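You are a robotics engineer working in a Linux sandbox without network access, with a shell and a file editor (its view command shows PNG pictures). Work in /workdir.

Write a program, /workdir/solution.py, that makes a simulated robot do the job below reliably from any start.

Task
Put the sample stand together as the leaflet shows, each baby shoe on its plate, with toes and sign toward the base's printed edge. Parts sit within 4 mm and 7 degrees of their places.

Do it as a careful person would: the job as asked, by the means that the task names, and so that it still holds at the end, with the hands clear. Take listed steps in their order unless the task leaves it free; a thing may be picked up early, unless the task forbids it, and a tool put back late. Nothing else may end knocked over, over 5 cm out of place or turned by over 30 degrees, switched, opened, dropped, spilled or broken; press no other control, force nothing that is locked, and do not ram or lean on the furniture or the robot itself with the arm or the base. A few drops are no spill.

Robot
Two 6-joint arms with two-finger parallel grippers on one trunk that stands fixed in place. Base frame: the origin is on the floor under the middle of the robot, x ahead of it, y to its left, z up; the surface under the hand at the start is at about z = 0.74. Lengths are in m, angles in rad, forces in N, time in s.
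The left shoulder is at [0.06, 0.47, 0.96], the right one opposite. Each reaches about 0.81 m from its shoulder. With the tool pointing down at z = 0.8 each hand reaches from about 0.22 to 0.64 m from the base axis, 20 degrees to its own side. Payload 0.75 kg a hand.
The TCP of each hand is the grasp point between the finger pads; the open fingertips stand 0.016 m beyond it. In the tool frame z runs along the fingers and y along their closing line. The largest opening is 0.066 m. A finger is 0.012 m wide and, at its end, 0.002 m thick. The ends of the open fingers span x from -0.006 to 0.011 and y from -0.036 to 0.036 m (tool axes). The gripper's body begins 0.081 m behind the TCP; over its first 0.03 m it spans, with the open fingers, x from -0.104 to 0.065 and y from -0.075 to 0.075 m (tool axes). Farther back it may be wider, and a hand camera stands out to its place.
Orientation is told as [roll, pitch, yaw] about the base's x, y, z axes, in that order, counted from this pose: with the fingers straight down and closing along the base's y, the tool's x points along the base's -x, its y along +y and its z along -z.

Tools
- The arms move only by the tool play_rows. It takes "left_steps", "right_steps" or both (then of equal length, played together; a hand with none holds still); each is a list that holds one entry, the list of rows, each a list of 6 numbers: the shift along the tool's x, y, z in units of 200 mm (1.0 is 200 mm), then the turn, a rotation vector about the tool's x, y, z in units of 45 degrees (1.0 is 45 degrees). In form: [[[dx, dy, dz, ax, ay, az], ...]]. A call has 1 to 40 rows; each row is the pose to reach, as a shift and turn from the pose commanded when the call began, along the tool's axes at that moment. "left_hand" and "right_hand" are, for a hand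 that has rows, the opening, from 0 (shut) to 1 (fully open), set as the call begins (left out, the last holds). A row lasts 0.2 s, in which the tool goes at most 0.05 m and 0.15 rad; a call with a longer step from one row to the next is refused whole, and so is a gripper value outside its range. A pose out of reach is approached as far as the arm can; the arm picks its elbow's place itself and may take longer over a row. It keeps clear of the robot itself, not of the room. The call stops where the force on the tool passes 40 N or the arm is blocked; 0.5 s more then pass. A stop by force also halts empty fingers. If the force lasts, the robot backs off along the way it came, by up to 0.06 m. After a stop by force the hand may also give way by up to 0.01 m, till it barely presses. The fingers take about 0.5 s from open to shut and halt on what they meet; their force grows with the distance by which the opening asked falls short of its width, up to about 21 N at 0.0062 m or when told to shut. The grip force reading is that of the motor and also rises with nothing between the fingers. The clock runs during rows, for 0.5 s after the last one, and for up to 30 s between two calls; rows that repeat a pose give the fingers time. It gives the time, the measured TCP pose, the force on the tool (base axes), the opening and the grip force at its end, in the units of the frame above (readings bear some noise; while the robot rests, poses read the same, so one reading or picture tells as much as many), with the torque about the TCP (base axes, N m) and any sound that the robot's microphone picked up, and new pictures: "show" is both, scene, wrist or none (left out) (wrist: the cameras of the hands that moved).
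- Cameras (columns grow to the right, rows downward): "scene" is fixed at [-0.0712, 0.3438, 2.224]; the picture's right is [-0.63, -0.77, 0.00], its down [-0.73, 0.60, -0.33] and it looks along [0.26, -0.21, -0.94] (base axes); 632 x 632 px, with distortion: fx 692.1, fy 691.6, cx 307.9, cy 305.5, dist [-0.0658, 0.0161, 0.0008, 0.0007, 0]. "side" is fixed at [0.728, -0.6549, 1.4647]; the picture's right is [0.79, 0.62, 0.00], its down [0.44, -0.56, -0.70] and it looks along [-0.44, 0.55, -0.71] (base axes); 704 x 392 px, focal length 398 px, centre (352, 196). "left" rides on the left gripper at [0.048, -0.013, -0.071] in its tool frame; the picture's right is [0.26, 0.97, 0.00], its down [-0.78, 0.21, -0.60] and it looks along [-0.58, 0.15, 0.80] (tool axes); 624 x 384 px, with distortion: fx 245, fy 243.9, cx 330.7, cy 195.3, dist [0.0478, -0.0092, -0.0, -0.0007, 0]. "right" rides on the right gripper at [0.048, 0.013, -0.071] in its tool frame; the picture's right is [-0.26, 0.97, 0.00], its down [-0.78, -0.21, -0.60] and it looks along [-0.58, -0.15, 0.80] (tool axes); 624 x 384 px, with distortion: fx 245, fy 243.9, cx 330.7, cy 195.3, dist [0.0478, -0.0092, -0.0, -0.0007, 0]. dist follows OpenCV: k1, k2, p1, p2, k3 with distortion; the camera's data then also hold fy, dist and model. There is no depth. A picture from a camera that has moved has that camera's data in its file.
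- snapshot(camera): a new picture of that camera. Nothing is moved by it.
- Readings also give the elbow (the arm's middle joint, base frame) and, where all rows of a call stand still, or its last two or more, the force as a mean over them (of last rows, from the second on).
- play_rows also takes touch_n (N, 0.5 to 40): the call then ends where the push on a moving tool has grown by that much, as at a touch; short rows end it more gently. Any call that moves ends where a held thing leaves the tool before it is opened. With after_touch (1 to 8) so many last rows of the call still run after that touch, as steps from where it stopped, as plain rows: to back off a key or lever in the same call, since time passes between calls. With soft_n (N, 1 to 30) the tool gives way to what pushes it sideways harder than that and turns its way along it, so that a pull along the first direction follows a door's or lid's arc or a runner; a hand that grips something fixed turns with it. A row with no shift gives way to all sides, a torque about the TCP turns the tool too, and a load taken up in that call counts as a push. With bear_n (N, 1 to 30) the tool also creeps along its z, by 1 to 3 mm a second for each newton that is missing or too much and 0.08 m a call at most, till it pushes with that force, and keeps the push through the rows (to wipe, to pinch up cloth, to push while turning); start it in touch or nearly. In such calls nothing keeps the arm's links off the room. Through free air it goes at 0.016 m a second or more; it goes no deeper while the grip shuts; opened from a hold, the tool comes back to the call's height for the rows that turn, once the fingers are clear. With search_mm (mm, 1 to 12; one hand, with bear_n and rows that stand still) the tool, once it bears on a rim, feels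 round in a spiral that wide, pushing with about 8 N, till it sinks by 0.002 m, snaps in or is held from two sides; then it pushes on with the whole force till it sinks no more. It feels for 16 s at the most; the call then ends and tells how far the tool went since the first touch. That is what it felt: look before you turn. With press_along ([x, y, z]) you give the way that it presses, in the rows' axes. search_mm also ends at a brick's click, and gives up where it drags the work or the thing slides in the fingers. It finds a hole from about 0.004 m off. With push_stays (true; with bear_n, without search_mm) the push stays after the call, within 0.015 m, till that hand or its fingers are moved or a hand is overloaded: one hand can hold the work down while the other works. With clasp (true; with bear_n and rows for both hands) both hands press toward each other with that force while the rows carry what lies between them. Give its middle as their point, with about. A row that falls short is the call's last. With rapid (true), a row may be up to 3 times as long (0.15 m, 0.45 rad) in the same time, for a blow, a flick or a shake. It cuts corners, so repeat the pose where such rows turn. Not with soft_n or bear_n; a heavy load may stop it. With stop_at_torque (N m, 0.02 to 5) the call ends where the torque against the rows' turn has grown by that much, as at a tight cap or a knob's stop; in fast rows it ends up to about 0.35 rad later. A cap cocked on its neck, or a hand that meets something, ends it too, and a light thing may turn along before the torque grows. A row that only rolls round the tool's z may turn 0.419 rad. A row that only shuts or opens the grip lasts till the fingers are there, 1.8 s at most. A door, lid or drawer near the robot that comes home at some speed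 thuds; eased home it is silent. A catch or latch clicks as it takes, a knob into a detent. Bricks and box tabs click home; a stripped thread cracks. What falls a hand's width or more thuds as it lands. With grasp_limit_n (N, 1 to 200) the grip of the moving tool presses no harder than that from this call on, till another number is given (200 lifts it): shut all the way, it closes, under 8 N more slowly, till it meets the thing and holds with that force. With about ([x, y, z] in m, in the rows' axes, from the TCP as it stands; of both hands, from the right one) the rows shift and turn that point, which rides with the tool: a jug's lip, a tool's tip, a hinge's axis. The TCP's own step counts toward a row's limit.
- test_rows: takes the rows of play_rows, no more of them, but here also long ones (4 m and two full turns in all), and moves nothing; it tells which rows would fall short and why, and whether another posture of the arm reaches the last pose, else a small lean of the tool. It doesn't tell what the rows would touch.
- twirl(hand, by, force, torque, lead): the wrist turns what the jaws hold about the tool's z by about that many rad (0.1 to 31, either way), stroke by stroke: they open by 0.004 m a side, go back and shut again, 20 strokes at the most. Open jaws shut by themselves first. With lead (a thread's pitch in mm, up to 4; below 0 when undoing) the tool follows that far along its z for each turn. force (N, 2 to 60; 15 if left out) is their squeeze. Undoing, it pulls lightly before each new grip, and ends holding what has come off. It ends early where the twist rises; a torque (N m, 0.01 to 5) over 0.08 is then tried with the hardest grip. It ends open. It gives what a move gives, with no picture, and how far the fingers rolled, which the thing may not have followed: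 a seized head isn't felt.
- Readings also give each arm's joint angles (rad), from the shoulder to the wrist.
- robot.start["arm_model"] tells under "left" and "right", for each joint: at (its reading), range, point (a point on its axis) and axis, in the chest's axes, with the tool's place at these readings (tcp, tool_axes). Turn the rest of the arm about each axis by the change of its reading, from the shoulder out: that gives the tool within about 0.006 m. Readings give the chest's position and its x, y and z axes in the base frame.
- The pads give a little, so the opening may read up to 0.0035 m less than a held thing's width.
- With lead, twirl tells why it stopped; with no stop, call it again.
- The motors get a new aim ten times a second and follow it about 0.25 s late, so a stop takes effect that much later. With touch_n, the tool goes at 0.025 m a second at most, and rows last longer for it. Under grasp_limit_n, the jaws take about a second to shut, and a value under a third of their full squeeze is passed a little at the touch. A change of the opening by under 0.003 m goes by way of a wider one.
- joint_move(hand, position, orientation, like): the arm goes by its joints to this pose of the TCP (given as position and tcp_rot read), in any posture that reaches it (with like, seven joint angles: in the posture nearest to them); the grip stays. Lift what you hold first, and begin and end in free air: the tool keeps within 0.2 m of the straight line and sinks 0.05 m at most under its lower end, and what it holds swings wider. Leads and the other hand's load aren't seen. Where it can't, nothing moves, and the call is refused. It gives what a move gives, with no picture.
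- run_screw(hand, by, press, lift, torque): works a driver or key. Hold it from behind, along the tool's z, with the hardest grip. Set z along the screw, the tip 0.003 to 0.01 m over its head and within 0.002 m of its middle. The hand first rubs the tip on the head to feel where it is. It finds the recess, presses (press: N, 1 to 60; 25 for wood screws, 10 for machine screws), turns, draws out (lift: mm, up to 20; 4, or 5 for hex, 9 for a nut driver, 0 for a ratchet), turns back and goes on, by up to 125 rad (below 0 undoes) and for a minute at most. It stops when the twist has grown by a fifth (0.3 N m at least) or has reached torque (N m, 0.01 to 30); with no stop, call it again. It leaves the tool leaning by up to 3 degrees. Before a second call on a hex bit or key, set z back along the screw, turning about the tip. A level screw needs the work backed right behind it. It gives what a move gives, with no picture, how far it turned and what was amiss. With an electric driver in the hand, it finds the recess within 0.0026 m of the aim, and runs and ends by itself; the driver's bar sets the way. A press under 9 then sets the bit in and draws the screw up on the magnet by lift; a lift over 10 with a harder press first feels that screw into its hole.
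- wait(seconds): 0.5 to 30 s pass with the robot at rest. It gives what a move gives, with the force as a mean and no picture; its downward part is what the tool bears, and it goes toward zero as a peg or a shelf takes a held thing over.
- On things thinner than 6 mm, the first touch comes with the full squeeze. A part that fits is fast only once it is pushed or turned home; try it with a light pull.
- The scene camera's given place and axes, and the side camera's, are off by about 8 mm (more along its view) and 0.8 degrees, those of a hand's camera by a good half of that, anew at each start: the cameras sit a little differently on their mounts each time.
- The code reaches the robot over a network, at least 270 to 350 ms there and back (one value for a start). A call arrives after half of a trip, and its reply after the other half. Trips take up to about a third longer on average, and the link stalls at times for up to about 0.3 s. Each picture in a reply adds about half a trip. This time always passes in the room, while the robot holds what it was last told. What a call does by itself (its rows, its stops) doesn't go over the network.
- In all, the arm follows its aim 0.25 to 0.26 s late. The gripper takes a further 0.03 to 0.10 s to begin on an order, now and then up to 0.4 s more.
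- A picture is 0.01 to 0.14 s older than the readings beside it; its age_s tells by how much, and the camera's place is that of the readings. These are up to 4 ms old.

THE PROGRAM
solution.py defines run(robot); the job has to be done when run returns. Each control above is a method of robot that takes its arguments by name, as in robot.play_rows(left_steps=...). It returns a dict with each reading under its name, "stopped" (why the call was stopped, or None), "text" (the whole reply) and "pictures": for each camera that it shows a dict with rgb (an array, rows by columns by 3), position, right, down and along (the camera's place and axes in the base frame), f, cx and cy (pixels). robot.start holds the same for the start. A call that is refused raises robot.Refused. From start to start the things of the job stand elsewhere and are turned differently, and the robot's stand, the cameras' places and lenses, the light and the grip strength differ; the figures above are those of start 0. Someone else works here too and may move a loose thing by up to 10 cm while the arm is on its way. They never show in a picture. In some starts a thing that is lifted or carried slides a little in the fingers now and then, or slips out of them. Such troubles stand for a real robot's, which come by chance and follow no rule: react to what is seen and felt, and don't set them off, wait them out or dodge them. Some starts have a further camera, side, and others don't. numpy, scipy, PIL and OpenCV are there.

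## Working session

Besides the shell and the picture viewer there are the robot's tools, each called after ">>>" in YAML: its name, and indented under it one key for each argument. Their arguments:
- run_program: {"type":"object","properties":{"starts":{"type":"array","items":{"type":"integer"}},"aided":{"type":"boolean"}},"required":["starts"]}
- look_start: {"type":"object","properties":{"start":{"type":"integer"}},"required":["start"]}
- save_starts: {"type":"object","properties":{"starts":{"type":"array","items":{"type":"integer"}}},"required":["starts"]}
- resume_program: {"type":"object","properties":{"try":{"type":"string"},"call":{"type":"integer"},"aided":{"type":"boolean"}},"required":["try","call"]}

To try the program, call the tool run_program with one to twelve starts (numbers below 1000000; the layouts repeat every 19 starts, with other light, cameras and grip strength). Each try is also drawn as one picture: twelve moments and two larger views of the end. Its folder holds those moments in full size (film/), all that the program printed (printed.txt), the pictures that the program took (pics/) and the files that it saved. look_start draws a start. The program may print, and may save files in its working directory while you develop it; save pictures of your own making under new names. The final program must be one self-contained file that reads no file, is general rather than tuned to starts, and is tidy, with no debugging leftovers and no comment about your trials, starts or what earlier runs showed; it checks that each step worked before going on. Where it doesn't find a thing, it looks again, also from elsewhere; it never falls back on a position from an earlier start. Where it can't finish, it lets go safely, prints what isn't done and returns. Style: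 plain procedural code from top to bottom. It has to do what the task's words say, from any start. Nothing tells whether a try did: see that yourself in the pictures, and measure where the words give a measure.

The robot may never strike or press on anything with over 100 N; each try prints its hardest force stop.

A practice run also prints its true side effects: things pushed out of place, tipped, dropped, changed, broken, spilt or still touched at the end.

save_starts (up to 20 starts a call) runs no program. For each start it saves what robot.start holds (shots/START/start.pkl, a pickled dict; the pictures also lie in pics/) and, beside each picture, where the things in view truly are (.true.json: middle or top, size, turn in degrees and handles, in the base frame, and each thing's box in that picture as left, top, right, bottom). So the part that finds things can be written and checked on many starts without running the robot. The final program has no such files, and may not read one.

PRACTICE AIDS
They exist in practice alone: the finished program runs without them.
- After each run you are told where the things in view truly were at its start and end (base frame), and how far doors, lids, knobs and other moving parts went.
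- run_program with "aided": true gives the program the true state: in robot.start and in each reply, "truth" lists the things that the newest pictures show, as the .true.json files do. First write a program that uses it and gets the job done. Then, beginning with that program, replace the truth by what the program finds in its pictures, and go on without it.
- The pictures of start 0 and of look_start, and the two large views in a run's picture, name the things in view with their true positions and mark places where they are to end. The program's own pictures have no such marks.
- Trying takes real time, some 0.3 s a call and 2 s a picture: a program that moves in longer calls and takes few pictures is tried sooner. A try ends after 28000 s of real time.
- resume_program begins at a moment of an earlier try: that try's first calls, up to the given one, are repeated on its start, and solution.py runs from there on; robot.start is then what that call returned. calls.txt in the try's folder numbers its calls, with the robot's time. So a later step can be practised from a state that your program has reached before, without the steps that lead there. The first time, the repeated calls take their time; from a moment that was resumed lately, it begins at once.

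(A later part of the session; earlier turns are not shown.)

```bash
cd /workdir; ls; ls src runs; wc -l src/*.py *.py; cat src/a_geometry.py src/b_shapes.py
```

```text
c1.py
c2.py
cal.pkl
cal0.py
cal1.py
cal2.py
col.pkl
d0.pkl
d14.pkl
d16.pkl
d24.pkl
dev.py
ex.py
fing.pkl
kin.py
lib0.py
lib1.py
m1.py
m2.py
m3.py
m4.py
m5.py
m6.py
m7.py
m8.py
mont.py
pics
runs
sh.py
shots
solution.py
src
start0
t1.py
t2.py
tr.py
v
vis0.py
runs:
002_start16
003_start0
004_start14
005_start16
005_start35
005_start5
006_start16
006_start24
006_start35
006_start5
007_start0
007_start14
007_start16
007_start24
008_start16
009_start16
010_start16
011_start16
012_start9

src:
a_geometry.py
b_shapes.py
c_filter.py
d_vision.py
e_find.py
f_motion.py
g_room.py
h_look.py
   136 src/a_geometry.py
   137 src/b_shapes.py
   122 src/c_filter.py
   343 src/d_vision.py
   150 src/e_find.py
   107 src/f_motion.py
   148 src/g_room.py
   142 src/h_look.py
    17 c1.py
    42 c2.py
    67 cal0.py
    32 cal1.py
    35 cal2.py
    36 dev.py
    60 ex.py
    34 kin.py
    45 lib0.py
    40 lib1.py
     9 m1.py
    20 m2.py
    15 m3.py
    12 m4.py
    34 m5.py
    53 m6.py
    22 m7.py
    20 m8.py
    24 mont.py
     6 sh.py
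    13 solution.py
    53 t1.py
    68 t2.py
    16 tr.py
    17 vis0.py
  2075 total
"""Put the sample stand together: posts, sign post, plates, baby shoes and sign.

One Kalman filter holds the errors of the arms and the cameras and the pose of every
thing. Things are found by their colour and measured by fitting their outlines to the
pictures. Each part is picked, passed on if one hand can't do it all, lined up under the
hand's camera, set in gently and checked.
"""
from types import SimpleNamespace as Bag

import cv2
import numpy as np
from scipy.sparse.csgraph import dijkstra
from scipy.spatial import ConvexHull
from scipy.spatial.transform import Rotation

TABLE = 0.74
SIDES = ("left", "right")
X, Y, Z = np.eye(3)
RANDOM = np.random.default_rng(1)


# ---------------------------------------------------------------- poses


def pose(rotation=np.eye(3), position=(0, 0, 0)):
    rotation, position = np.asarray(rotation), np.asarray(position)
    out = np.zeros(np.broadcast_shapes(rotation.shape[:-2], position.shape[:-1]) + (4, 4))
    out[..., :3, :3], out[..., :3, 3], out[..., 3, 3] = rotation, position, 1
    return out


def shift(x=0.0, y=0.0, z=0.0):
    return pose(position=np.stack(np.broadcast_arrays(x, y, z), -1))


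def turn(axis, angle):
    """The pose that turns about a unit axis; angle may be an array."""
    angle = np.asarray(angle, float)[..., None, None]
    k = skew(axis)
    return pose(np.eye(3) + np.sin(angle) * k + (1 - np.cos(angle)) * (k @ k))


def skew(v):
    return np.array([[0, -v[2], v[1]], [v[2], 0, -v[0]], [-v[1], v[0], 0]])


def unit(v):
    return v / (np.linalg.norm(v, axis=-1, keepdims=True) + 1e-12)


def inverse(a):
    back = np.swapaxes(a[..., :3, :3], -1, -2)
    return pose(back, -(back @ a[..., :3, 3:])[..., 0])


def apply(a, points):
    return points @ np.swapaxes(a[..., :3, :3], -1, -2) + a[..., None, :3, 3]


def from_twist(twist):
    """A twist is a rotation vector followed by a shift."""
    return pose(Rotation.from_rotvec(twist[:3]).as_matrix(), twist[3:6])


def to_twist(a):
    return np.r_[Rotation.from_matrix(a[:3, :3]).as_rotvec(), a[:3, 3]]


def adjoint(a):
    out = np.zeros((6, 6))
    out[:3, :3] = out[3:, 3:] = a[:3, :3]
    out[3:, :3] = skew(a[:3, 3]) @ a[:3, :3]
    return out


def apart(a, b):
    """Distance and angle between two poses."""
    twist = to_twist(inverse(a) @ b)
    return np.linalg.norm(twist[3:]), np.linalg.norm(twist[:3])


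def straight(a, b, step, angle_step=0.1):
    """Poses on the straight way from a (left out) to b."""
    twist = to_twist(inverse(a) @ b)
    distance, angle = apart(a, b)
    count = max(1, int(np.ceil(max(distance / step, angle / angle_step))))
    return np.array([a @ from_twist(twist * k / count) for k in range(1, count + 1)])


# ---------------------------------------------------------------- arm kinematics

SHOULDER = {"left": np.array([0.06, 0.47, 0.96]), "right": np.array([0.06, -0.47, 0.96])}
UPPER_ARM, FOREARM, HAND = np.array([0.05955, 0, 0.3]), 0.3, 0.1998
JOINT_AXES = (Z, Y, Y, Z, Y, Z)
JOINT_LOW = np.array([-2.2, -1.4, 0.40, -2.0, 0.25, -2.92])
JOINT_HIGH = np.array([2.2, 1.17, 2.85, 2.0, 2.08, 2.92])
TOOL_DOWN = turn(Y, np.pi)


def links(side, q):
    """The frames of the six joints and of the TCP."""
    frame, frames = pose(position=SHOULDER[side]), []
    for j, before in enumerate((0 * Z, 0 * Z, UPPER_ARM, FOREARM * Z, 0 * Z, 0 * Z)):
        frame = frame @ pose(position=before) @ turn(JOINT_AXES[j], q[..., j])
        frames.append(frame)
    return frames + [frame @ shift(z=HAND)]


def forward(side, q):
    return links(side, q)[-1]


def solve(side, tcp):
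    """Joint angles for TCP poses; the elbow is straight where a pose is too far."""
    wrist = tcp[..., :3, 3] - tcp[..., :3, 2] * HAND - SHOULDER[side]
    out, upper = np.hypot(wrist[..., 0], wrist[..., 1]), np.linalg.norm(UPPER_ARM)
    offset = np.arctan2(UPPER_ARM[0], UPPER_ARM[2])
    cosine = (out**2 + wrist[..., 2] ** 2 - upper**2 - FOREARM**2) / (2 * upper * FOREARM)
    bend = np.arccos(np.clip(cosine, -1, 1))
    waist, elbow = np.arctan2(wrist[..., 1], wrist[..., 0]), bend + offset
    shoulder = np.arctan2(out, wrist[..., 2]) - offset
    shoulder -= np.arctan2(FOREARM * np.sin(bend), upper + FOREARM * np.cos(bend))
    m = turn(Y, -shoulder - elbow) @ turn(Z, -waist) @ tcp
    roll, pitch = np.arctan2(m[..., 1, 2], m[..., 0, 2]), np.arccos(np.clip(m[..., 2, 2], -1, 1))
    return np.stack([waist, shoulder, elbow, roll, pitch, np.arctan2(m[..., 2, 1], -m[..., 2, 0])], -1)


def joint_room(q):
    return np.minimum(q - JOINT_LOW, JOINT_HIGH - q).min(-1)


def joint_twists(side, q):
    """Columns: the twist of the hand, in the base frame, for each joint."""
    return np.array([adjoint(f)[:, :3] @ axis for f, axis in zip(links(side, q), JOINT_AXES)]).T


# ---------------------------------------------------------------- shapes
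# A thing's frame has its origin under its middle, z up, toes along +y and print facing -y.


def box(x, y, z, bevel=0.0):
    """Corner points of a box; x and y are widths or ranges, z is a range."""
    x, y = [(-s / 2, s / 2) if np.isscalar(s) else s for s in (x, y)]
    points = []
    for inset in ((bevel, 0), (0, bevel)):
        points += [(a, b, c) for a in (x[0] + inset[0], x[1] - inset[0])
                   for b in (y[0] + inset[1], y[1] - inset[1]) for c in z]
    return np.unique(points, axis=0)


def slab(outline, levels):
    """Points of a prism from rows of (y, half width)."""
    return np.array([(s * w, y, z) for y, w in outline for s in (-1, 1) for z in levels])


def arches(rows):
    """Points of arches across x from rows of (y, half width, foot, shoulder, top)."""
    points = []
    for y, w, foot, shoulder, top in rows:
        points += [(w * np.cos(a), y, shoulder + (top - shoulder) * np.sin(a)) for a in np.linspace(0, np.pi, 11)]
        points += [(-w, y, foot), (w, y, foot)]
    return np.array(points)


def mirrored(points):
    return np.vstack([points, np.multiply(points, (-1, 1, 1))])


def spaced(a, b, step):
    count = max(1, int(round(np.linalg.norm(b - a) / step)))
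    return [a + (b - a) * (k + 0.5) / count for k in range(count)]


def make_shape(colour, solids, creased=(), rims=(), step=0.003, slack=0.0002):
    """A union of convex solids with sample points on its edges.

    creased lists the solids whose sharp edges show. rims are level lines with the bright
    face on their left; a shape that has them is measured by them alone. slack is how far
    the true outline may be from the model's.
    """
    planes, edges = [], []
    for index, points in enumerate(solids):
        hull = ConvexHull(points)
        planes.append(np.unique(hull.equations.round(7), axis=0))
        for i, j in [(i, j) for i, near in enumerate(hull.neighbors) for j in near if i < j and not rims]:
            first, second = hull.equations[i, :3], hull.equations[j, :3]
            a, b = points[np.intersect1d(hull.simplices[i], hull.simplices[j])]
            if first @ second < 0.99999 and np.linalg.norm(b - a) > 0.0012:
                sharp = index in creased and first @ second < 0.3
                edges += [np.r_[p, unit(b - a), first, second, sharp] for p in spaced(a, b, step)]
    for a, b, gap in rims:
        edges += [np.r_[p, unit(b - a), np.cross(unit(b - a), Z), Z, 1] for p in spaced(a, b, gap)]
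    edges = np.array(edges)
    for faces in planes[:len(planes) * (not rims)]:
        for first, second in ((6, 9), (9, 6)):
            beside = edges[:, :3] + 0.0004 * edges[:, first:first + 3] - 0.0002 * edges[:, second:second + 3]
            edges = edges[(beside @ faces[:, :3].T + faces[:, 3]).max(1) > 0]
    boxes = np.array([(p.min(0), p.max(0)) for p in solids])
    return Bag(colour=colour, solids=solids, planes=planes, edges=edges, rimmed=bool(rims), slack=slack,
               boxes=boxes, low=boxes[:, 0].min(0), high=boxes[:, 1].max(0), corners=np.vstack(solids))


BASE_TOP, HOLE, HOLE_FLOOR = 0.024, 0.0168, 0.005
HOLES = {"short post": (-0.1, -0.025), "medium post": (0, -0.025), "long post": (0.1, -0.025), "sign post": (0, 0.082)}
POST, POST_LENGTH = 0.016, {"short post": 0.055, "medium post": 0.085, "long post": 0.115}
SOCKET_DEPTH, PLATE_TOP = 0.014, 0.019
SLOT_FLOOR, SIGN_POST_TOP = 0.17, 0.182
SOLE = [(-0.07, 0.007), (-0.0675, 0.0143), (-0.063, 0.02), (-0.054, 0.0242), (-0.04, 0.0253), (-0.015, 0.025),
        (0.0, 0.0268), (0.015, 0.0297), (0.03, 0.0312), (0.043, 0.0295), (0.055, 0.0258), (0.063, 0.0194),
        (0.068, 0.01), (0.07, 0.002)]


def base_shape():
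    rims = []
    for k in range(4):
        spin, (w, d) = turn(Z, k * np.pi / 2), ((0.15, 0.105), (0.105, 0.15))[k % 2]
        rims.append((*apply(spin, np.array([(0.022 - w, -d, BASE_TOP), (w - 0.022, -d, BASE_TOP)])), 0.006))
        side = apply(spin, np.array([(0.006, -HOLE / 2, BASE_TOP), (-0.006, -HOLE / 2, BASE_TOP)]))
        rims += [(*(side + (x, y, 0)), 0.002) for x, y in HOLES.values()]
    return make_shape("white", [box(0.3, 0.21, (0, BASE_TOP), 0.012)], rims=rims)


def plate_shape():
    deck = (SOCKET_DEPTH, PLATE_TOP)
    solids = [slab(SOLE[:6], deck), slab(SOLE[5:7], deck), slab(SOLE[6:], deck),
              slab(SOLE[:4], (deck[0], 0.025)), box(0.022, 0.022, (0, deck[0]))]
    return make_shape("plate", solids, creased=(0, 1, 2), slack=0.0003)


def shoe_shape(colour):
    heel = np.vstack([slab([(y + 0.003, w - 0.003) for y, w in SOLE[:6]], (0.001, 0.011)),
                      mirrored([(0.0045, -0.0628, 0.0548), (0.0143, -0.0588, 0.052), (0.0194, -0.0488, 0.0496),
                                (0.0214, -0.0347, 0.045), (0.0217, -0.014, 0.0457), (0.005, -0.065, 0.03)])])
    ball = (0.0207, 0.0267, 0.0015, 0.026, 0.0475)
    instep = arches([(-0.014, 0.0223, 0.0015, 0.032, 0.058), (-0.0033, 0.0238, 0.0015, 0.038, 0.0647), ball])
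    toe = arches([ball, (0.032, 0.0272, 0.002, 0.016, 0.0425), (0.042, 0.0255, 0.0026, 0.019, 0.0367),
                  (0.055, 0.0208, 0.006, 0.0173, 0.0302), (0.062, 0.0135, 0.006, 0.0175, 0.0246),
                  (0.0662, 0.006, 0.007, 0.0165, 0.019)])
    strap = arches([(-0.0028, 0.027, 0.03, 0.04, 0.0641), (0.0121, 0.028, 0.027, 0.028, 0.059)])
    tab = box(0.0084, (-0.0752, -0.065), (0.054, 0.0647))
    return make_shape(colour, [heel, instep, toe, strap, tab], step=0.004, slack=0.0007)


SHAPES = {name: make_shape("wood", [box(POST, POST, (0, length), 0.0006)], step=0.002)
          for name, length in POST_LENGTH.items()}
SHAPES["base"] = base_shape()
SHAPES["plate"] = plate_shape()
SHAPES["sign post"] = make_shape("black", [
    box(POST, POST, (0, 0.162), 0.0006), box(0.04, 0.016, (0.162, SLOT_FLOOR)),
    box(0.04, (-0.008, -0.0033), (SLOT_FLOOR, SIGN_POST_TOP)),
    box(0.04, (0.0033, 0.008), (SLOT_FLOOR, SIGN_POST_TOP))], creased=(2, 3), step=0.002)
SHAPES["sign"] = make_shape("sign", [box(0.15, 0.005, (0, 0.07))], creased=(0,))
SHAPES["rack"] = make_shape("slate", [box(0.21, 0.06, (0, 0.02))], creased=(0,), step=0.005, slack=0.0005)
SHAPES["block"] = make_shape("wood", [box(0.08, 0.05, (0, 0.018))], slack=0.0005)
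for shoe_colour in ("yellow", "pink", "blue"):
    SHAPES[shoe_colour + " shoe"] = shoe_shape(shoe_colour)

SHAPES["leaflet"] = make_shape("white", [slab([(-0.0965, 0.21), (0.0965, 0.21)], (0, 0.004)),
                                         np.vstack([box(0.42, 0.193, (0, 0.001)), box(0.42, 0.006, (0.264, 0.265))])],
                               step=0.01, slack=0.003)

# The finger on the +y side of the shut hand: its solids, and straight edges with their outward sides.
FINGER = make_shape("black", [
    np.array([(8.5, 0, 15.8), (-1.4, 0, 15.4), (8.5, 2.2, 15.8), (-1.4, 2.2, 15.4), (18.6, 24.4, -35),
              (18.6, 6, -38), (-29, 7.7, -60), (-29, 25, -60), (18, 7, -62), (18, 25, -62)]) / 1000,
    np.array([(20 + 4.5 * np.sin(a), y, -50 + 11 * np.cos(a)) for a in np.linspace(0, 2 * np.pi, 13)[1:]
              for y in (6.2, 25.2)]) / 1000,
    box((-0.033, 0.0205), (0.007, 0.026), (-0.095, -0.059))])
FINGER_EDGES = [((0.0092, 0.0037, 0.0116), (0.0170, 0.0210, -0.0277), Y),
                ((-0.0036, 0.0006, 0.0094), (-0.0277, 0.0073, -0.0564), -X),
                ((0.0062, 0.0, 0.01565), (0.0008, -0.0001, 0.01542), Z)]
```

```bash
cd /workdir; cat src/c_filter.py src/d_vision.py
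```

```text
# ---------------------------------------------------------------- what is known, and how well
# Every thing and camera is a node with a pose in its parent (None is the room). An arm is a
# node too: its joints read off by a steady amount plus a drift that changes with posture.

WORLD = Bag()
JOINT_ERROR = np.array([0.015, 0.006, 0.006, 0.03, 0.03, 0.03])
JOINT_DRIFT = np.array([0.0012, 0.0015, 0.002, 0.004, 0.004, 0.005])


def spread(turns, shifts):
    return np.r_[np.broadcast_to(turns, 3), np.broadcast_to(shifts, 3)]


def add_state(sigmas):
    start = len(WORLD.cov)
    WORLD.cov = np.pad(WORLD.cov, (0, len(sigmas)))
    WORLD.cov[start:, start:] = np.diag(np.square(sigmas))
    return slice(start, len(WORLD.cov))


def add_node(name, parent, local, sigmas):
    node = Bag(name=name, side=None, parent=parent, local=local, at=add_state(sigmas))
    WORLD.nodes.append(node)
    return node


def add_arm(side, q):
    arm = Bag(name=side + " hand", side=side, parent=None, q=q, error=np.zeros(12),
              at=add_state(np.r_[JOINT_ERROR, JOINT_DRIFT]))
    WORLD.nodes.append(arm)
    return arm


def joint_error(arm):
    return arm.error[:6] + arm.error[6:]


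def where(node):
    if node is None:
        return np.eye(4)
    if node.side:
        return forward(node.side, node.q + joint_error(node))
    return where(node.parent) @ node.local


def relative(node, other):
    return inverse(where(other)) @ where(node)


def chain(node):
    return [node] + chain(node.parent) if node else []


def rides_on(node, other):
    return any(n is other for n in chain(node))


def sensitivity(node, other):
    """How the state moves a node against another, as a twist in the node's own axes."""
    h = np.zeros((6, len(WORLD.cov)))
    for sign, start in ((1, node), (-1, other)):
        for n in chain(start):
            h[:, n.at] += sign * (np.tile(joint_twists(n.side, n.q + joint_error(n)), 2) if n.side else adjoint(where(n)))
    return adjoint(inverse(where(node))) @ h


def doubt(node, other):
    h = sensitivity(node, other)
    return h @ WORLD.cov @ h.T


def correct(step):
    for node in WORLD.nodes:
        if node.side:
            node.error = node.error + step[node.at]
        else:
            node.local = node.local @ from_twist(step[node.at])


def measure(h, miss, sigmas):
    """Kalman update: h times the state's error was found to be miss."""
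    total = h @ WORLD.cov @ h.T + np.diag(np.square(sigmas))
    gain = np.linalg.solve(total, h @ WORLD.cov).T
    correct(gain @ miss)
    WORLD.cov = WORLD.cov - gain @ total @ gain.T


def believe(node, other, local, sigmas):
    """Take in that a node stands at a pose in another, within sigmas along its own axes."""
    measure(sensitivity(node, other), to_twist(inverse(relative(node, other)) @ local), sigmas)


def loosen(node, sigmas, about=np.eye(4)):
    """The node may have moved in its parent, by so much along the axes of a pose in it."""
    a = adjoint(about)
    WORLD.cov[node.at, node.at] += a @ np.diag(np.square(sigmas)) @ a.T


def relocate(node, parent, local, sigmas):
    """Forget where a node was."""
    node.parent, node.local = parent, local
    WORLD.cov[node.at, :], WORLD.cov[:, node.at] = 0, 0
    loosen(node, sigmas)


def attach(node, parent):
    """Give a node another parent and leave it where it is."""
    change = np.eye(len(WORLD.cov))
    change[node.at] = sensitivity(node, parent)
    node.local, node.parent = relative(node, parent), parent
    WORLD.cov = change @ WORLD.cov @ change.T


def set_joints(arm, q):
    kept = np.exp(-np.linalg.norm(q - arm.q) / 1.2 - 0.01 * bool(np.any(q != arm.q)))
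    drift = slice(arm.at.start + 6, arm.at.stop)
    arm.q, arm.error[6:] = q, arm.error[6:] * kept
    WORLD.cov[drift, :] *= kept
    WORLD.cov[:, drift] *= kept
    WORLD.cov[drift, drift] += np.diag(JOINT_DRIFT**2 * (1 - kept**2))


# ---------------------------------------------------------------- pictures

# Colours as ranges of log(red / green), log(blue / green) and log(green), all against white.
COLOURS = {"white": ((-0.02, 0.025), (-0.03, 0.022), (-0.25, 0.5)),
           "wood": ((0.15, 0.3), (-0.4, -0.17), (-1.2, -0.1)),
           "plate": ((0.03, 0.11), (0.12, 0.28), (-1.6, -0.55)),
           "black": ((-0.04, 0.035), (-0.03, 0.09), (-2.6, -1.15)),
           "slate": ((-0.08, -0.02), (0.05, 0.13), (-1.4, -0.75)),
           "sign": ((0.05, 0.2), (0.24, 0.6), (-1.1, -0.1)),
           "yellow": ((0.04, 0.15), (-0.9, -0.33), (-1.4, 0.2)),
           "pink": ((0.15, 0.8), (0.02, 0.35), (-1.6, 0.1)),
           "blue": ((-0.25, -0.11), (0.07, 0.22), (-1.1, 0.2))}
COLOUR_FADE = (0.035, 0.05, 0.35)
COARSE, GAMMA = 4, 2.2
PEDESTAL = np.array([[(-0.4, -0.64, TABLE), (0.21, 0.64, 0.86)]])


def add_camera(name, picture, arm):
    axes, _, back = np.linalg.svd(np.c_[picture["right"], picture["down"], picture["along"]])
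    place = pose(axes @ back, picture["position"])
    if arm:
        camera = add_node(name, arm, inverse(where(arm)) @ place, spread(0.009, (0.005, 0.005, 0.008)))
    else:
        camera = add_node(name, None, place, spread(0.012, (0.007, 0.007, 0.015)))
    camera.focal = np.array([picture["f"], picture.get("fy", picture["f"])])
    camera.centre = np.array([picture["cx"], picture["cy"]])
    camera.bend = np.array(picture.get("dist", np.zeros(5)), float)
    camera.size = np.array(picture["rgb"].shape[1::-1])
    camera.white = np.percentile(picture["rgb"].reshape(-1, 3), 80, axis=0)
    grid = np.stack(np.meshgrid(*[np.arange(0, n, COARSE) + (COARSE - 1) / 2 for n in camera.size]), -1)
    flat = cv2.undistortPoints(((grid - camera.centre) / camera.focal).reshape(-1, 1, 2), np.eye(3), camera.bend)
    camera.rays, camera.grid = unit(np.c_[flat[:, 0], np.ones(len(flat))]), grid.shape[:2]
    WORLD.cameras[name] = camera
    return camera


def project(camera, points):
    depth = np.maximum(points[..., 2], 1e-4)
    x, y = points[..., 0] / depth, points[..., 1] / depth
    k1, k2, p1, p2, k3 = camera.bend
    r2 = np.minimum(x * x + y * y, 3.0)
    gain = 1 + r2 * (k1 + r2 * (k2 + r2 * k3))
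    bent = [x * gain + 2 * p1 * x * y + p2 * (r2 + 2 * x * x), y * gain + p1 * (r2 + 2 * y * y) + 2 * p2 * x * y]
    return np.clip(np.stack(bent, -1), -9, 9) * camera.focal + camera.centre


def in_frame(camera, points, border=3):
    pixels = project(camera, points)
    return (points[..., 2] > 0.02) & (pixels > border).all(-1) & (pixels < camera.size - 1 - border).all(-1)


def sample(image, pixels):
    pixels = pixels.astype(np.float32)
    return cv2.remap(image, pixels[..., 0], pixels[..., 1], cv2.INTER_LINEAR, borderMode=cv2.BORDER_REPLICATE)


def enter_solid(planes, eye, rays, grow=0.0):
    """How far along each ray a convex solid begins; infinite where it is missed."""
    closing = rays @ planes[:, :3].T
    reach = (grow - planes[:, :3] @ eye - planes[:, 3]) / np.where(np.abs(closing) < 1e-12, 1e-12, closing)
    enter, leave = np.where(closing < 0, reach, -9).max(-1), np.where(closing >= 0, reach, 9).min(-1)
    return np.where((enter < leave) & (leave > 0), enter, np.inf)


def enter_boxes(boxes, eye, rays, grow=0.0):
    ends = (boxes + [[-grow], [grow]] - eye)[:, :, None] / np.where(np.abs(rays) < 1e-12, 1e-12, rays)
    enter, leave = ends.min(1).max(-1), ends.max(1).min(-1)
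    return np.where((enter < leave) & (leave > 0), enter, np.inf).min(0)


def behind_fingers(camera_in_hand, width, rays, grow):
    hit = np.zeros(rays.shape[:-1], bool)
    for side in (1, -1):
        frame = shift(y=-width / 2) @ np.diag([1, side, 1, 1]) @ camera_in_hand
        for planes in FINGER.planes:
            hit |= enter_solid(planes, frame[:3, 3], rays @ frame[:3, :3].T, grow) < 9
    return hit


def arm_balls(side, q):
    """Centres and radii of balls that cover an arm behind its fingers."""
    frames = links(side, q)
    shoulder, elbow, wrist, tcp = [frames[j][..., :3, 3] for j in (1, 2, 3, 6)]
    centres = [shoulder + (elbow - shoulder) * t for t in np.linspace(0, 1, 6)]
    centres += [elbow + (wrist - elbow) * t for t in np.linspace(0.15, 1, 7)]
    centres += [tcp + frames[6][..., :3, :3] @ p for p in np.array(
        [(0, 0, -0.15), (0, 0.04, -0.105), (0, -0.04, -0.105), (-0.07, 0, -0.115), (0.045, 0, -0.09)])]
    return np.stack(centres, -2), np.array([0.065] * 6 + [0.05] * 7 + [0.045, 0.04, 0.04, 0.045, 0.03])


def to_mask(camera, hit):
    coarse = cv2.dilate(hit.reshape(camera.grid).astype(np.uint8), np.ones((2, 2)), anchor=(0, 0))
    return cv2.resize(coarse.astype(np.float32), None, fx=COARSE, fy=COARSE)[:camera.size[1], :camera.size[0]]


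def make_view(camera, picture):
    """A picture with what is needed to use it later, and a mask of the robot in it."""
    eye = where(camera)
    rays = camera.rays @ eye[:3, :3].T
    hit = (enter_boxes(PEDESTAL, eye[:3, 3], rays, 0.005) < 9) & (camera.parent is None)
    for arm in WORLD.arms.values():
        own = camera.parent is arm
        if own or np.linalg.norm(relative(camera, arm)[:3, 3]) < 1.6:
            hit |= behind_fingers(relative(camera, arm), arm.width, camera.rays, 0.0007 if own else 0.006)
        if not own:
            centres, radii = arm_balls(arm.side, arm.q + joint_error(arm))
            along = rays @ (centres - eye[:3, 3]).T
            hit |= ((along > 0) & (np.sum((centres - eye[:3, 3]) ** 2, 1) - along**2 < radii**2)).any(1)
    return Bag(camera=camera, rgb=picture["rgb"], q=camera.parent.q if camera.parent else None,
               hidden=to_mask(camera, hit), eye=eye)


def view_pose(view):
    arm = view.camera.parent
    if arm is None or np.all(view.q == arm.q):
        return where(view.camera)
    return forward(arm.side, view.q + arm.error[:6]) @ view.camera.local


def smooth(view):
    """The picture in linear light, where a blurred edge is steepest at its true place."""
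    if getattr(WORLD, "smoothed", (None,))[0] is not view:
        WORLD.smoothed = view, cv2.GaussianBlur(view.rgb.astype(np.float32) ** GAMMA, (0, 0), 0.7)
    return WORLD.smoothed[1]


def likeness(rgb, camera, colour):
    """From 0 to 1: how well these pixels fit a colour."""
    level = np.log((rgb + 8) / (camera.white.astype(np.float32) + 8))
    out = 1
    for value, (low, high), fade in zip((level[..., 0] - level[..., 1], level[..., 2] - level[..., 1], level[..., 1]),
                                        COLOURS[colour], COLOUR_FADE):
        out = out * np.clip(1 - np.maximum(low - value, value - high) / fade, 0, 1)
    return out


# ---------------------------------------------------------------- fitting outlines

FINE = 0.5


def pixel_lines(camera, placed, points, directions, outward):
    """Edge points in a picture: pixel, outward normal, and how a twist moves them along it."""
    pixels = project(camera, apply(placed, points))
    slope = np.stack([project(camera, apply(placed, points + axis * 1e-5)) - pixels for axis in (X, Y, Z)], -1) / 1e-5
    along = (slope @ directions[..., None])[..., 0]
    normals = unit(np.c_[along[:, 1], -along[:, 0]])
    normals *= np.where(np.sum((slope @ outward[..., None])[..., 0] * normals, 1) < 0, -1, 1)[:, None]
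    pull = (normals[:, None] @ slope)[:, 0]
    return Bag(points=points, pixels=pixels, normals=normals, pull=np.c_[np.cross(points, pull), pull],
               scale=np.linalg.norm(pull, axis=1), length=np.linalg.norm(along, axis=1))


def outline(view, shape, placed, blockers):
    """The edges of a shape that should show, at a pose in the camera; None if hardly any do."""
    edges, eye = shape.edges, inverse(placed)[:3, 3]
    first, second = [np.sum(edges[:, k:k + 3] * (eye - edges[:, :3]), 1) > 0 for k in (6, 9)]
    keep = second if shape.rimmed else (first != second) | (first & (edges[:, 12] > 0))
    keep = keep & in_frame(view.camera, apply(placed, edges[:, :3]))
    edges, outer = edges[keep], (first != second)[keep]
    if len(edges) < 6:
        return None
    points, rays = edges[:, :3], edges[:, :3] - eye
    outward = unit(np.cross(edges[:, 3:6], rays))
    side = edges[:, 6:9] if shape.rimmed else edges[:, 6:9] + edges[:, 9:12]
    outward *= np.where(np.sum((np.cross(Z, np.cross(outward, Z)) if shape.rimmed else outward) * side, 1) < 0, -1, 1)[:, None]
    keep = sample(view.hidden, project(view.camera, apply(placed, points))[None])[0] < 0.01
    keep &= np.abs(np.sum(unit(rays) * edges[:, 3:6], 1)) < 0.96
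    if not shape.rimmed:
        enter = np.min([enter_solid(p, eye, rays + outward * 0.0004 * outer[:, None]) for p in shape.planes], 0)
        keep &= np.where(edges[:, 12] > 0, enter > 0.995, enter > 9)
        outer = outer & (enter > 9)
    for boxes, frame in blockers:
        frame = inverse(frame) @ placed
        keep &= enter_boxes(boxes, apply(frame, eye[None])[0], rays @ frame[:3, :3].T, 0.001) > 1
    if keep.sum() < 6:
        return None
    lines = pixel_lines(view.camera, placed, points[keep], edges[keep, 3:6], outward[keep])
    lines.outer, lines.polar, lines.colour, lines.slack = outer[keep], -1 if shape.rimmed else 0, shape.colour, shape.slack
    gaps = np.linalg.norm(lines.pixels[:, None] - lines.pixels, axis=2)
    lines.weight = 1 / np.exp(-(gaps / 3) ** 2).sum(1)
    return lines


def edge_profiles(view, lines, reach):
    """Along each line's normal: the strength of the edge, and how much it looks like the thing's."""
    steps = np.arange(-reach - 4, reach + 4.01, FINE)
    pixels = lines.pixels[:, None] + lines.normals[:, None] * steps[:, None]
    beside = lines.normals[:, None, ::-1] * (1.2, -1.2)
    light = sum(sample(smooth(view), pixels + k * beside) for k in (-1, 0, 1)) / 3
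    rgb = light ** (1 / GAMMA)
    change = (rgb[:, 10:-6] - rgb[:, 6:-10]) / (rgb[:, 8:-8].mean(2, keepdims=True) * 0.5 + 0.25 * view.camera.white.mean())
    slope = np.linalg.norm(light[:, 10:-6] - light[:, 6:-10], axis=2)
    if lines.polar:
        strength = np.maximum(lines.polar * change.mean(2), 0)
    else:
        strength = np.sqrt((change**2).mean(2) + 3 * change.var(2))
    hidden = cv2.dilate(sample(view.hidden, pixels), np.ones((1, 5)))[:, 8:-8] > 0.3
    hidden |= ((pixels < 1) | (pixels > view.camera.size - 2)).any(2)[:, 8:-8]
    strength[hidden] = 0
    like = likeness(rgb, view.camera, lines.colour)
    contrast = np.clip(like[:, 3:-13] - 0.7 * like[:, 13:-3], 0, 1)
    peak = strength / (cv2.dilate(strength, np.ones((1, 7))) + 1e-6)
    worth = np.where(lines.outer[:, None] | bool(lines.polar), 0.3 + 0.7 * contrast, 0.3)
    return (strength, slope), np.where(hidden, 0.12, worth * peak**2 * strength**2 / (strength**2 + 0.06**2))


def search_twist(lines, score, mean, cov):
    """The twist, near mean, that lays the most lines on edges: random trials that close in."""
    middle, rows = score.shape[1] // 2, np.arange(len(score))
    prior, root, centre = np.linalg.inv(cov), np.linalg.cholesky(cov) * 1.3, mean
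    for _ in range(9):
        trials = centre + RANDOM.standard_normal((500, 6)) @ root.T
        trials[0] = centre
        moved = trials @ lines.pull.T
        blur = max(0.6, 0.3 * np.sqrt(moved.var(0).mean())) / FINE
        soft = cv2.GaussianBlur(cv2.dilate(score, np.ones((1, 2 * int(blur * 0.7) + 1))), (int(blur * 2.5) * 2 + 1, 1), blur * 0.7)
        index = np.clip(np.rint(moved / FINE).astype(int) + middle, 0, score.shape[1] - 1)
        total = soft[rows, index] @ lines.weight - 0.15 * np.sum((trials - mean) @ prior * (trials - mean), 1)
        best = trials[np.argsort(-total)[:30]]
        centre = best[:10].mean(0)
        root = np.linalg.cholesky(np.cov(best.T) + 0.1 * root @ root.T)
    return centre


def nearest_edges(edges, score, expected, gate):
    """For each line: the offset of the best edge near the expected one, and its score."""
    strength, slope = edges
    steps = (np.arange(score.shape[1]) - score.shape[1] // 2) * FINE
    peaks = (strength >= cv2.dilate(strength, np.ones((1, 5)))) & (strength > 0.025)
    peaks[:, :2] = peaks[:, -2:] = False
    worth = np.where(peaks, score, 0) * np.exp(-0.5 * ((steps - expected[:, None]) / gate[:, None]) ** 2)
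    rows, best = np.arange(len(score))[:, None], worth.argmax(1)[:, None]
    around = np.clip(best + np.arange(-4, 5), 0, len(steps) - 1)
    mass = np.maximum(slope[rows, around] - 0.6 * slope[rows, around[:, 2:7]].max(1, keepdims=True), 1e-9)
    mass *= np.array([0.3, 1, 1, 1, 1, 1, 1, 1, 0.3])
    offset = np.sum(mass * steps[around], 1) / mass.sum(1)
    return offset, worth[rows, best][:, 0] * (strength[rows, around[:, 2:7]].min(1) > 0)


def fit_lines(view, lines_at, cov):
    """Fit edges to a picture. lines_at(twist) gives them; cov is the doubt about that twist."""
    twist, prior = np.zeros(6), np.linalg.inv(cov)
    for stage in range(4):
        lines = lines_at(twist)
        if lines is None:
            return None
        wide = np.sqrt(np.sum(lines.pull @ cov * lines.pull, 1)).mean()
        reach = int(np.clip(3 * wide / (1, 5, 20, 40)[stage], 4, 60))
        edges, score = edge_profiles(view, lines, reach)
        step = np.zeros(6)
        if stage == 0 and wide > 0.7:
            twist = search_twist(lines, score, twist, cov)
            continue
        noise = np.hypot(0.3, lines.slack * lines.scale)
        # A last unknown takes up edges that all look a little too far out or in.
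        pull = np.c_[lines.pull, noise * (lines.outer | bool(lines.polar))]
        for gate in (3.0, 2.5, 2.0) if stage == 1 else (2.0, 2.0):
            offset, worth = nearest_edges(edges, score, lines.pull @ step[:6], gate * noise + 0.3)
            miss = (offset - pull[:, :len(step)] @ step) / noise
            weight = lines.weight * np.minimum(worth * 2.5, 1) / (1 + (miss / 2) ** 2) / noise**2 * 0.4
            total = pull.T @ (pull * weight[:, None]) + np.diag(np.r_[np.zeros(6), 1.5])
            total[:6, :6] += prior
            step = np.linalg.solve(total, pull.T @ (weight * offset) - np.r_[prior @ twist, 0])
        twist = to_twist(from_twist(twist) @ from_twist(step))
    full = np.where(lines.outer | bool(lines.polar), 1, 0.3) * lines.weight
    return Bag(twist=twist, cov=np.linalg.inv(total)[:6, :6], size=full.sum(), lines=lines, worth=worth,
               support=worth @ lines.weight / full.sum(), surprise=twist @ prior @ twist)


def blockers_of(thing, eye):
    return [(t.shape.boxes, inverse(eye) @ where(t)) for t in WORLD.things.values() if t is not thing and t.known]


def fit_shape(view, shape, placed, cov, blockers):
    return fit_lines(view, lambda twist: outline(view, shape, placed @ from_twist(twist), blockers), cov)


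def take_in(h, cov, fit):
    """Kalman update from a fit that began with the doubt cov."""
    gain = np.linalg.solve(cov, h @ WORLD.cov).T
    correct(gain @ fit.twist)
    WORLD.cov = WORLD.cov - gain @ (cov - fit.cov) @ gain.T
    WORLD.cov = (WORLD.cov + WORLD.cov.T) / 2


def track(view, thing):
    """Measure a thing in a view. True if it is there, False if not, None if the view can't tell."""
    camera = view.camera
    h, placed = sensitivity(thing, camera), relative(thing, camera)
    cov = h @ WORLD.cov @ h.T + np.diag(spread(0.002, thing.shape.slack) ** 2)
    fit = fit_shape(view, thing.shape, placed, cov, blockers_of(thing, where(camera)))
    thing.fit = fit
    if fit is None or fit.size < 8:
        return None
    if fit.support < NEEDED_SUPPORT[thing.shape.colour] or fit.surprise > 45:
        return False if fit.size > 16 else None
    take_in(h, cov, fit)
    return True


NEEDED_SUPPORT = dict(white=0.25, wood=0.4, plate=0.3, black=0.35, slate=0.3, sign=0.3, yellow=0.25, pink=0.25, blue=0.25)


def finger_lines(camera, width, twist):
    points, directions, outward = [], [], []
    for (a, b, out), count in zip(FINGER_EDGES, (14, 16, 4)):
        for side in ((1, 1, 1), (1, -1, 1)):
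            points += list((np.linspace(a, b, count) + width / 2 * Y) * side)
            directions += [unit(np.subtract(b, a)) * side] * count
            outward += [out * side] * count
    placed = inverse(camera.local) @ from_twist(twist)
    keep = in_frame(camera, apply(placed, np.array(points)))
    lines = pixel_lines(camera, placed, *[np.array(a)[keep] for a in (points, directions, outward)])
    lines.outer, lines.weight = np.ones(keep.sum(), bool), np.ones(keep.sum())
    lines.polar, lines.colour, lines.slack = 1, "black", 0.00005
    return lines


def track_fingers(arm, picture):
    """Measure the empty fingers: that tells how the camera sits on the hand."""
    camera = arm.camera
    view = Bag(camera=camera, rgb=picture["rgb"], hidden=np.zeros(picture["rgb"].shape[:2], np.float32))
    h = sensitivity(arm, camera)
    cov = h @ WORLD.cov @ h.T + np.diag(spread(0.002, 0.0002) ** 2)
    fit = fit_lines(view, lambda twist: finger_lines(camera, arm.width, twist), cov)
    if fit.support > 0.35:
        take_in(h, cov, fit)
    return fit.support > 0.35


def balance_white(view, base):
    """Take the base's top as the camera's white."""
    grid = np.array([(x, y, BASE_TOP) for x in np.linspace(-0.135, 0.135, 14) for y in np.linspace(-0.05, 0.09, 8)])
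    points = apply(inverse(view_pose(view)) @ where(base), grid)
    pixels = project(view.camera, points[in_frame(view.camera, points)])[None]
    if pixels.shape[1] > 40:
        rgb = sample(view.rgb, pixels)[0][sample(view.hidden, pixels)[0] < 0.01]
        if len(rgb) > 40:
            view.camera.whites = getattr(view.camera, "whites", []) + [np.median(rgb, 0)]
            view.camera.white = np.median(view.camera.whites, 0)
```

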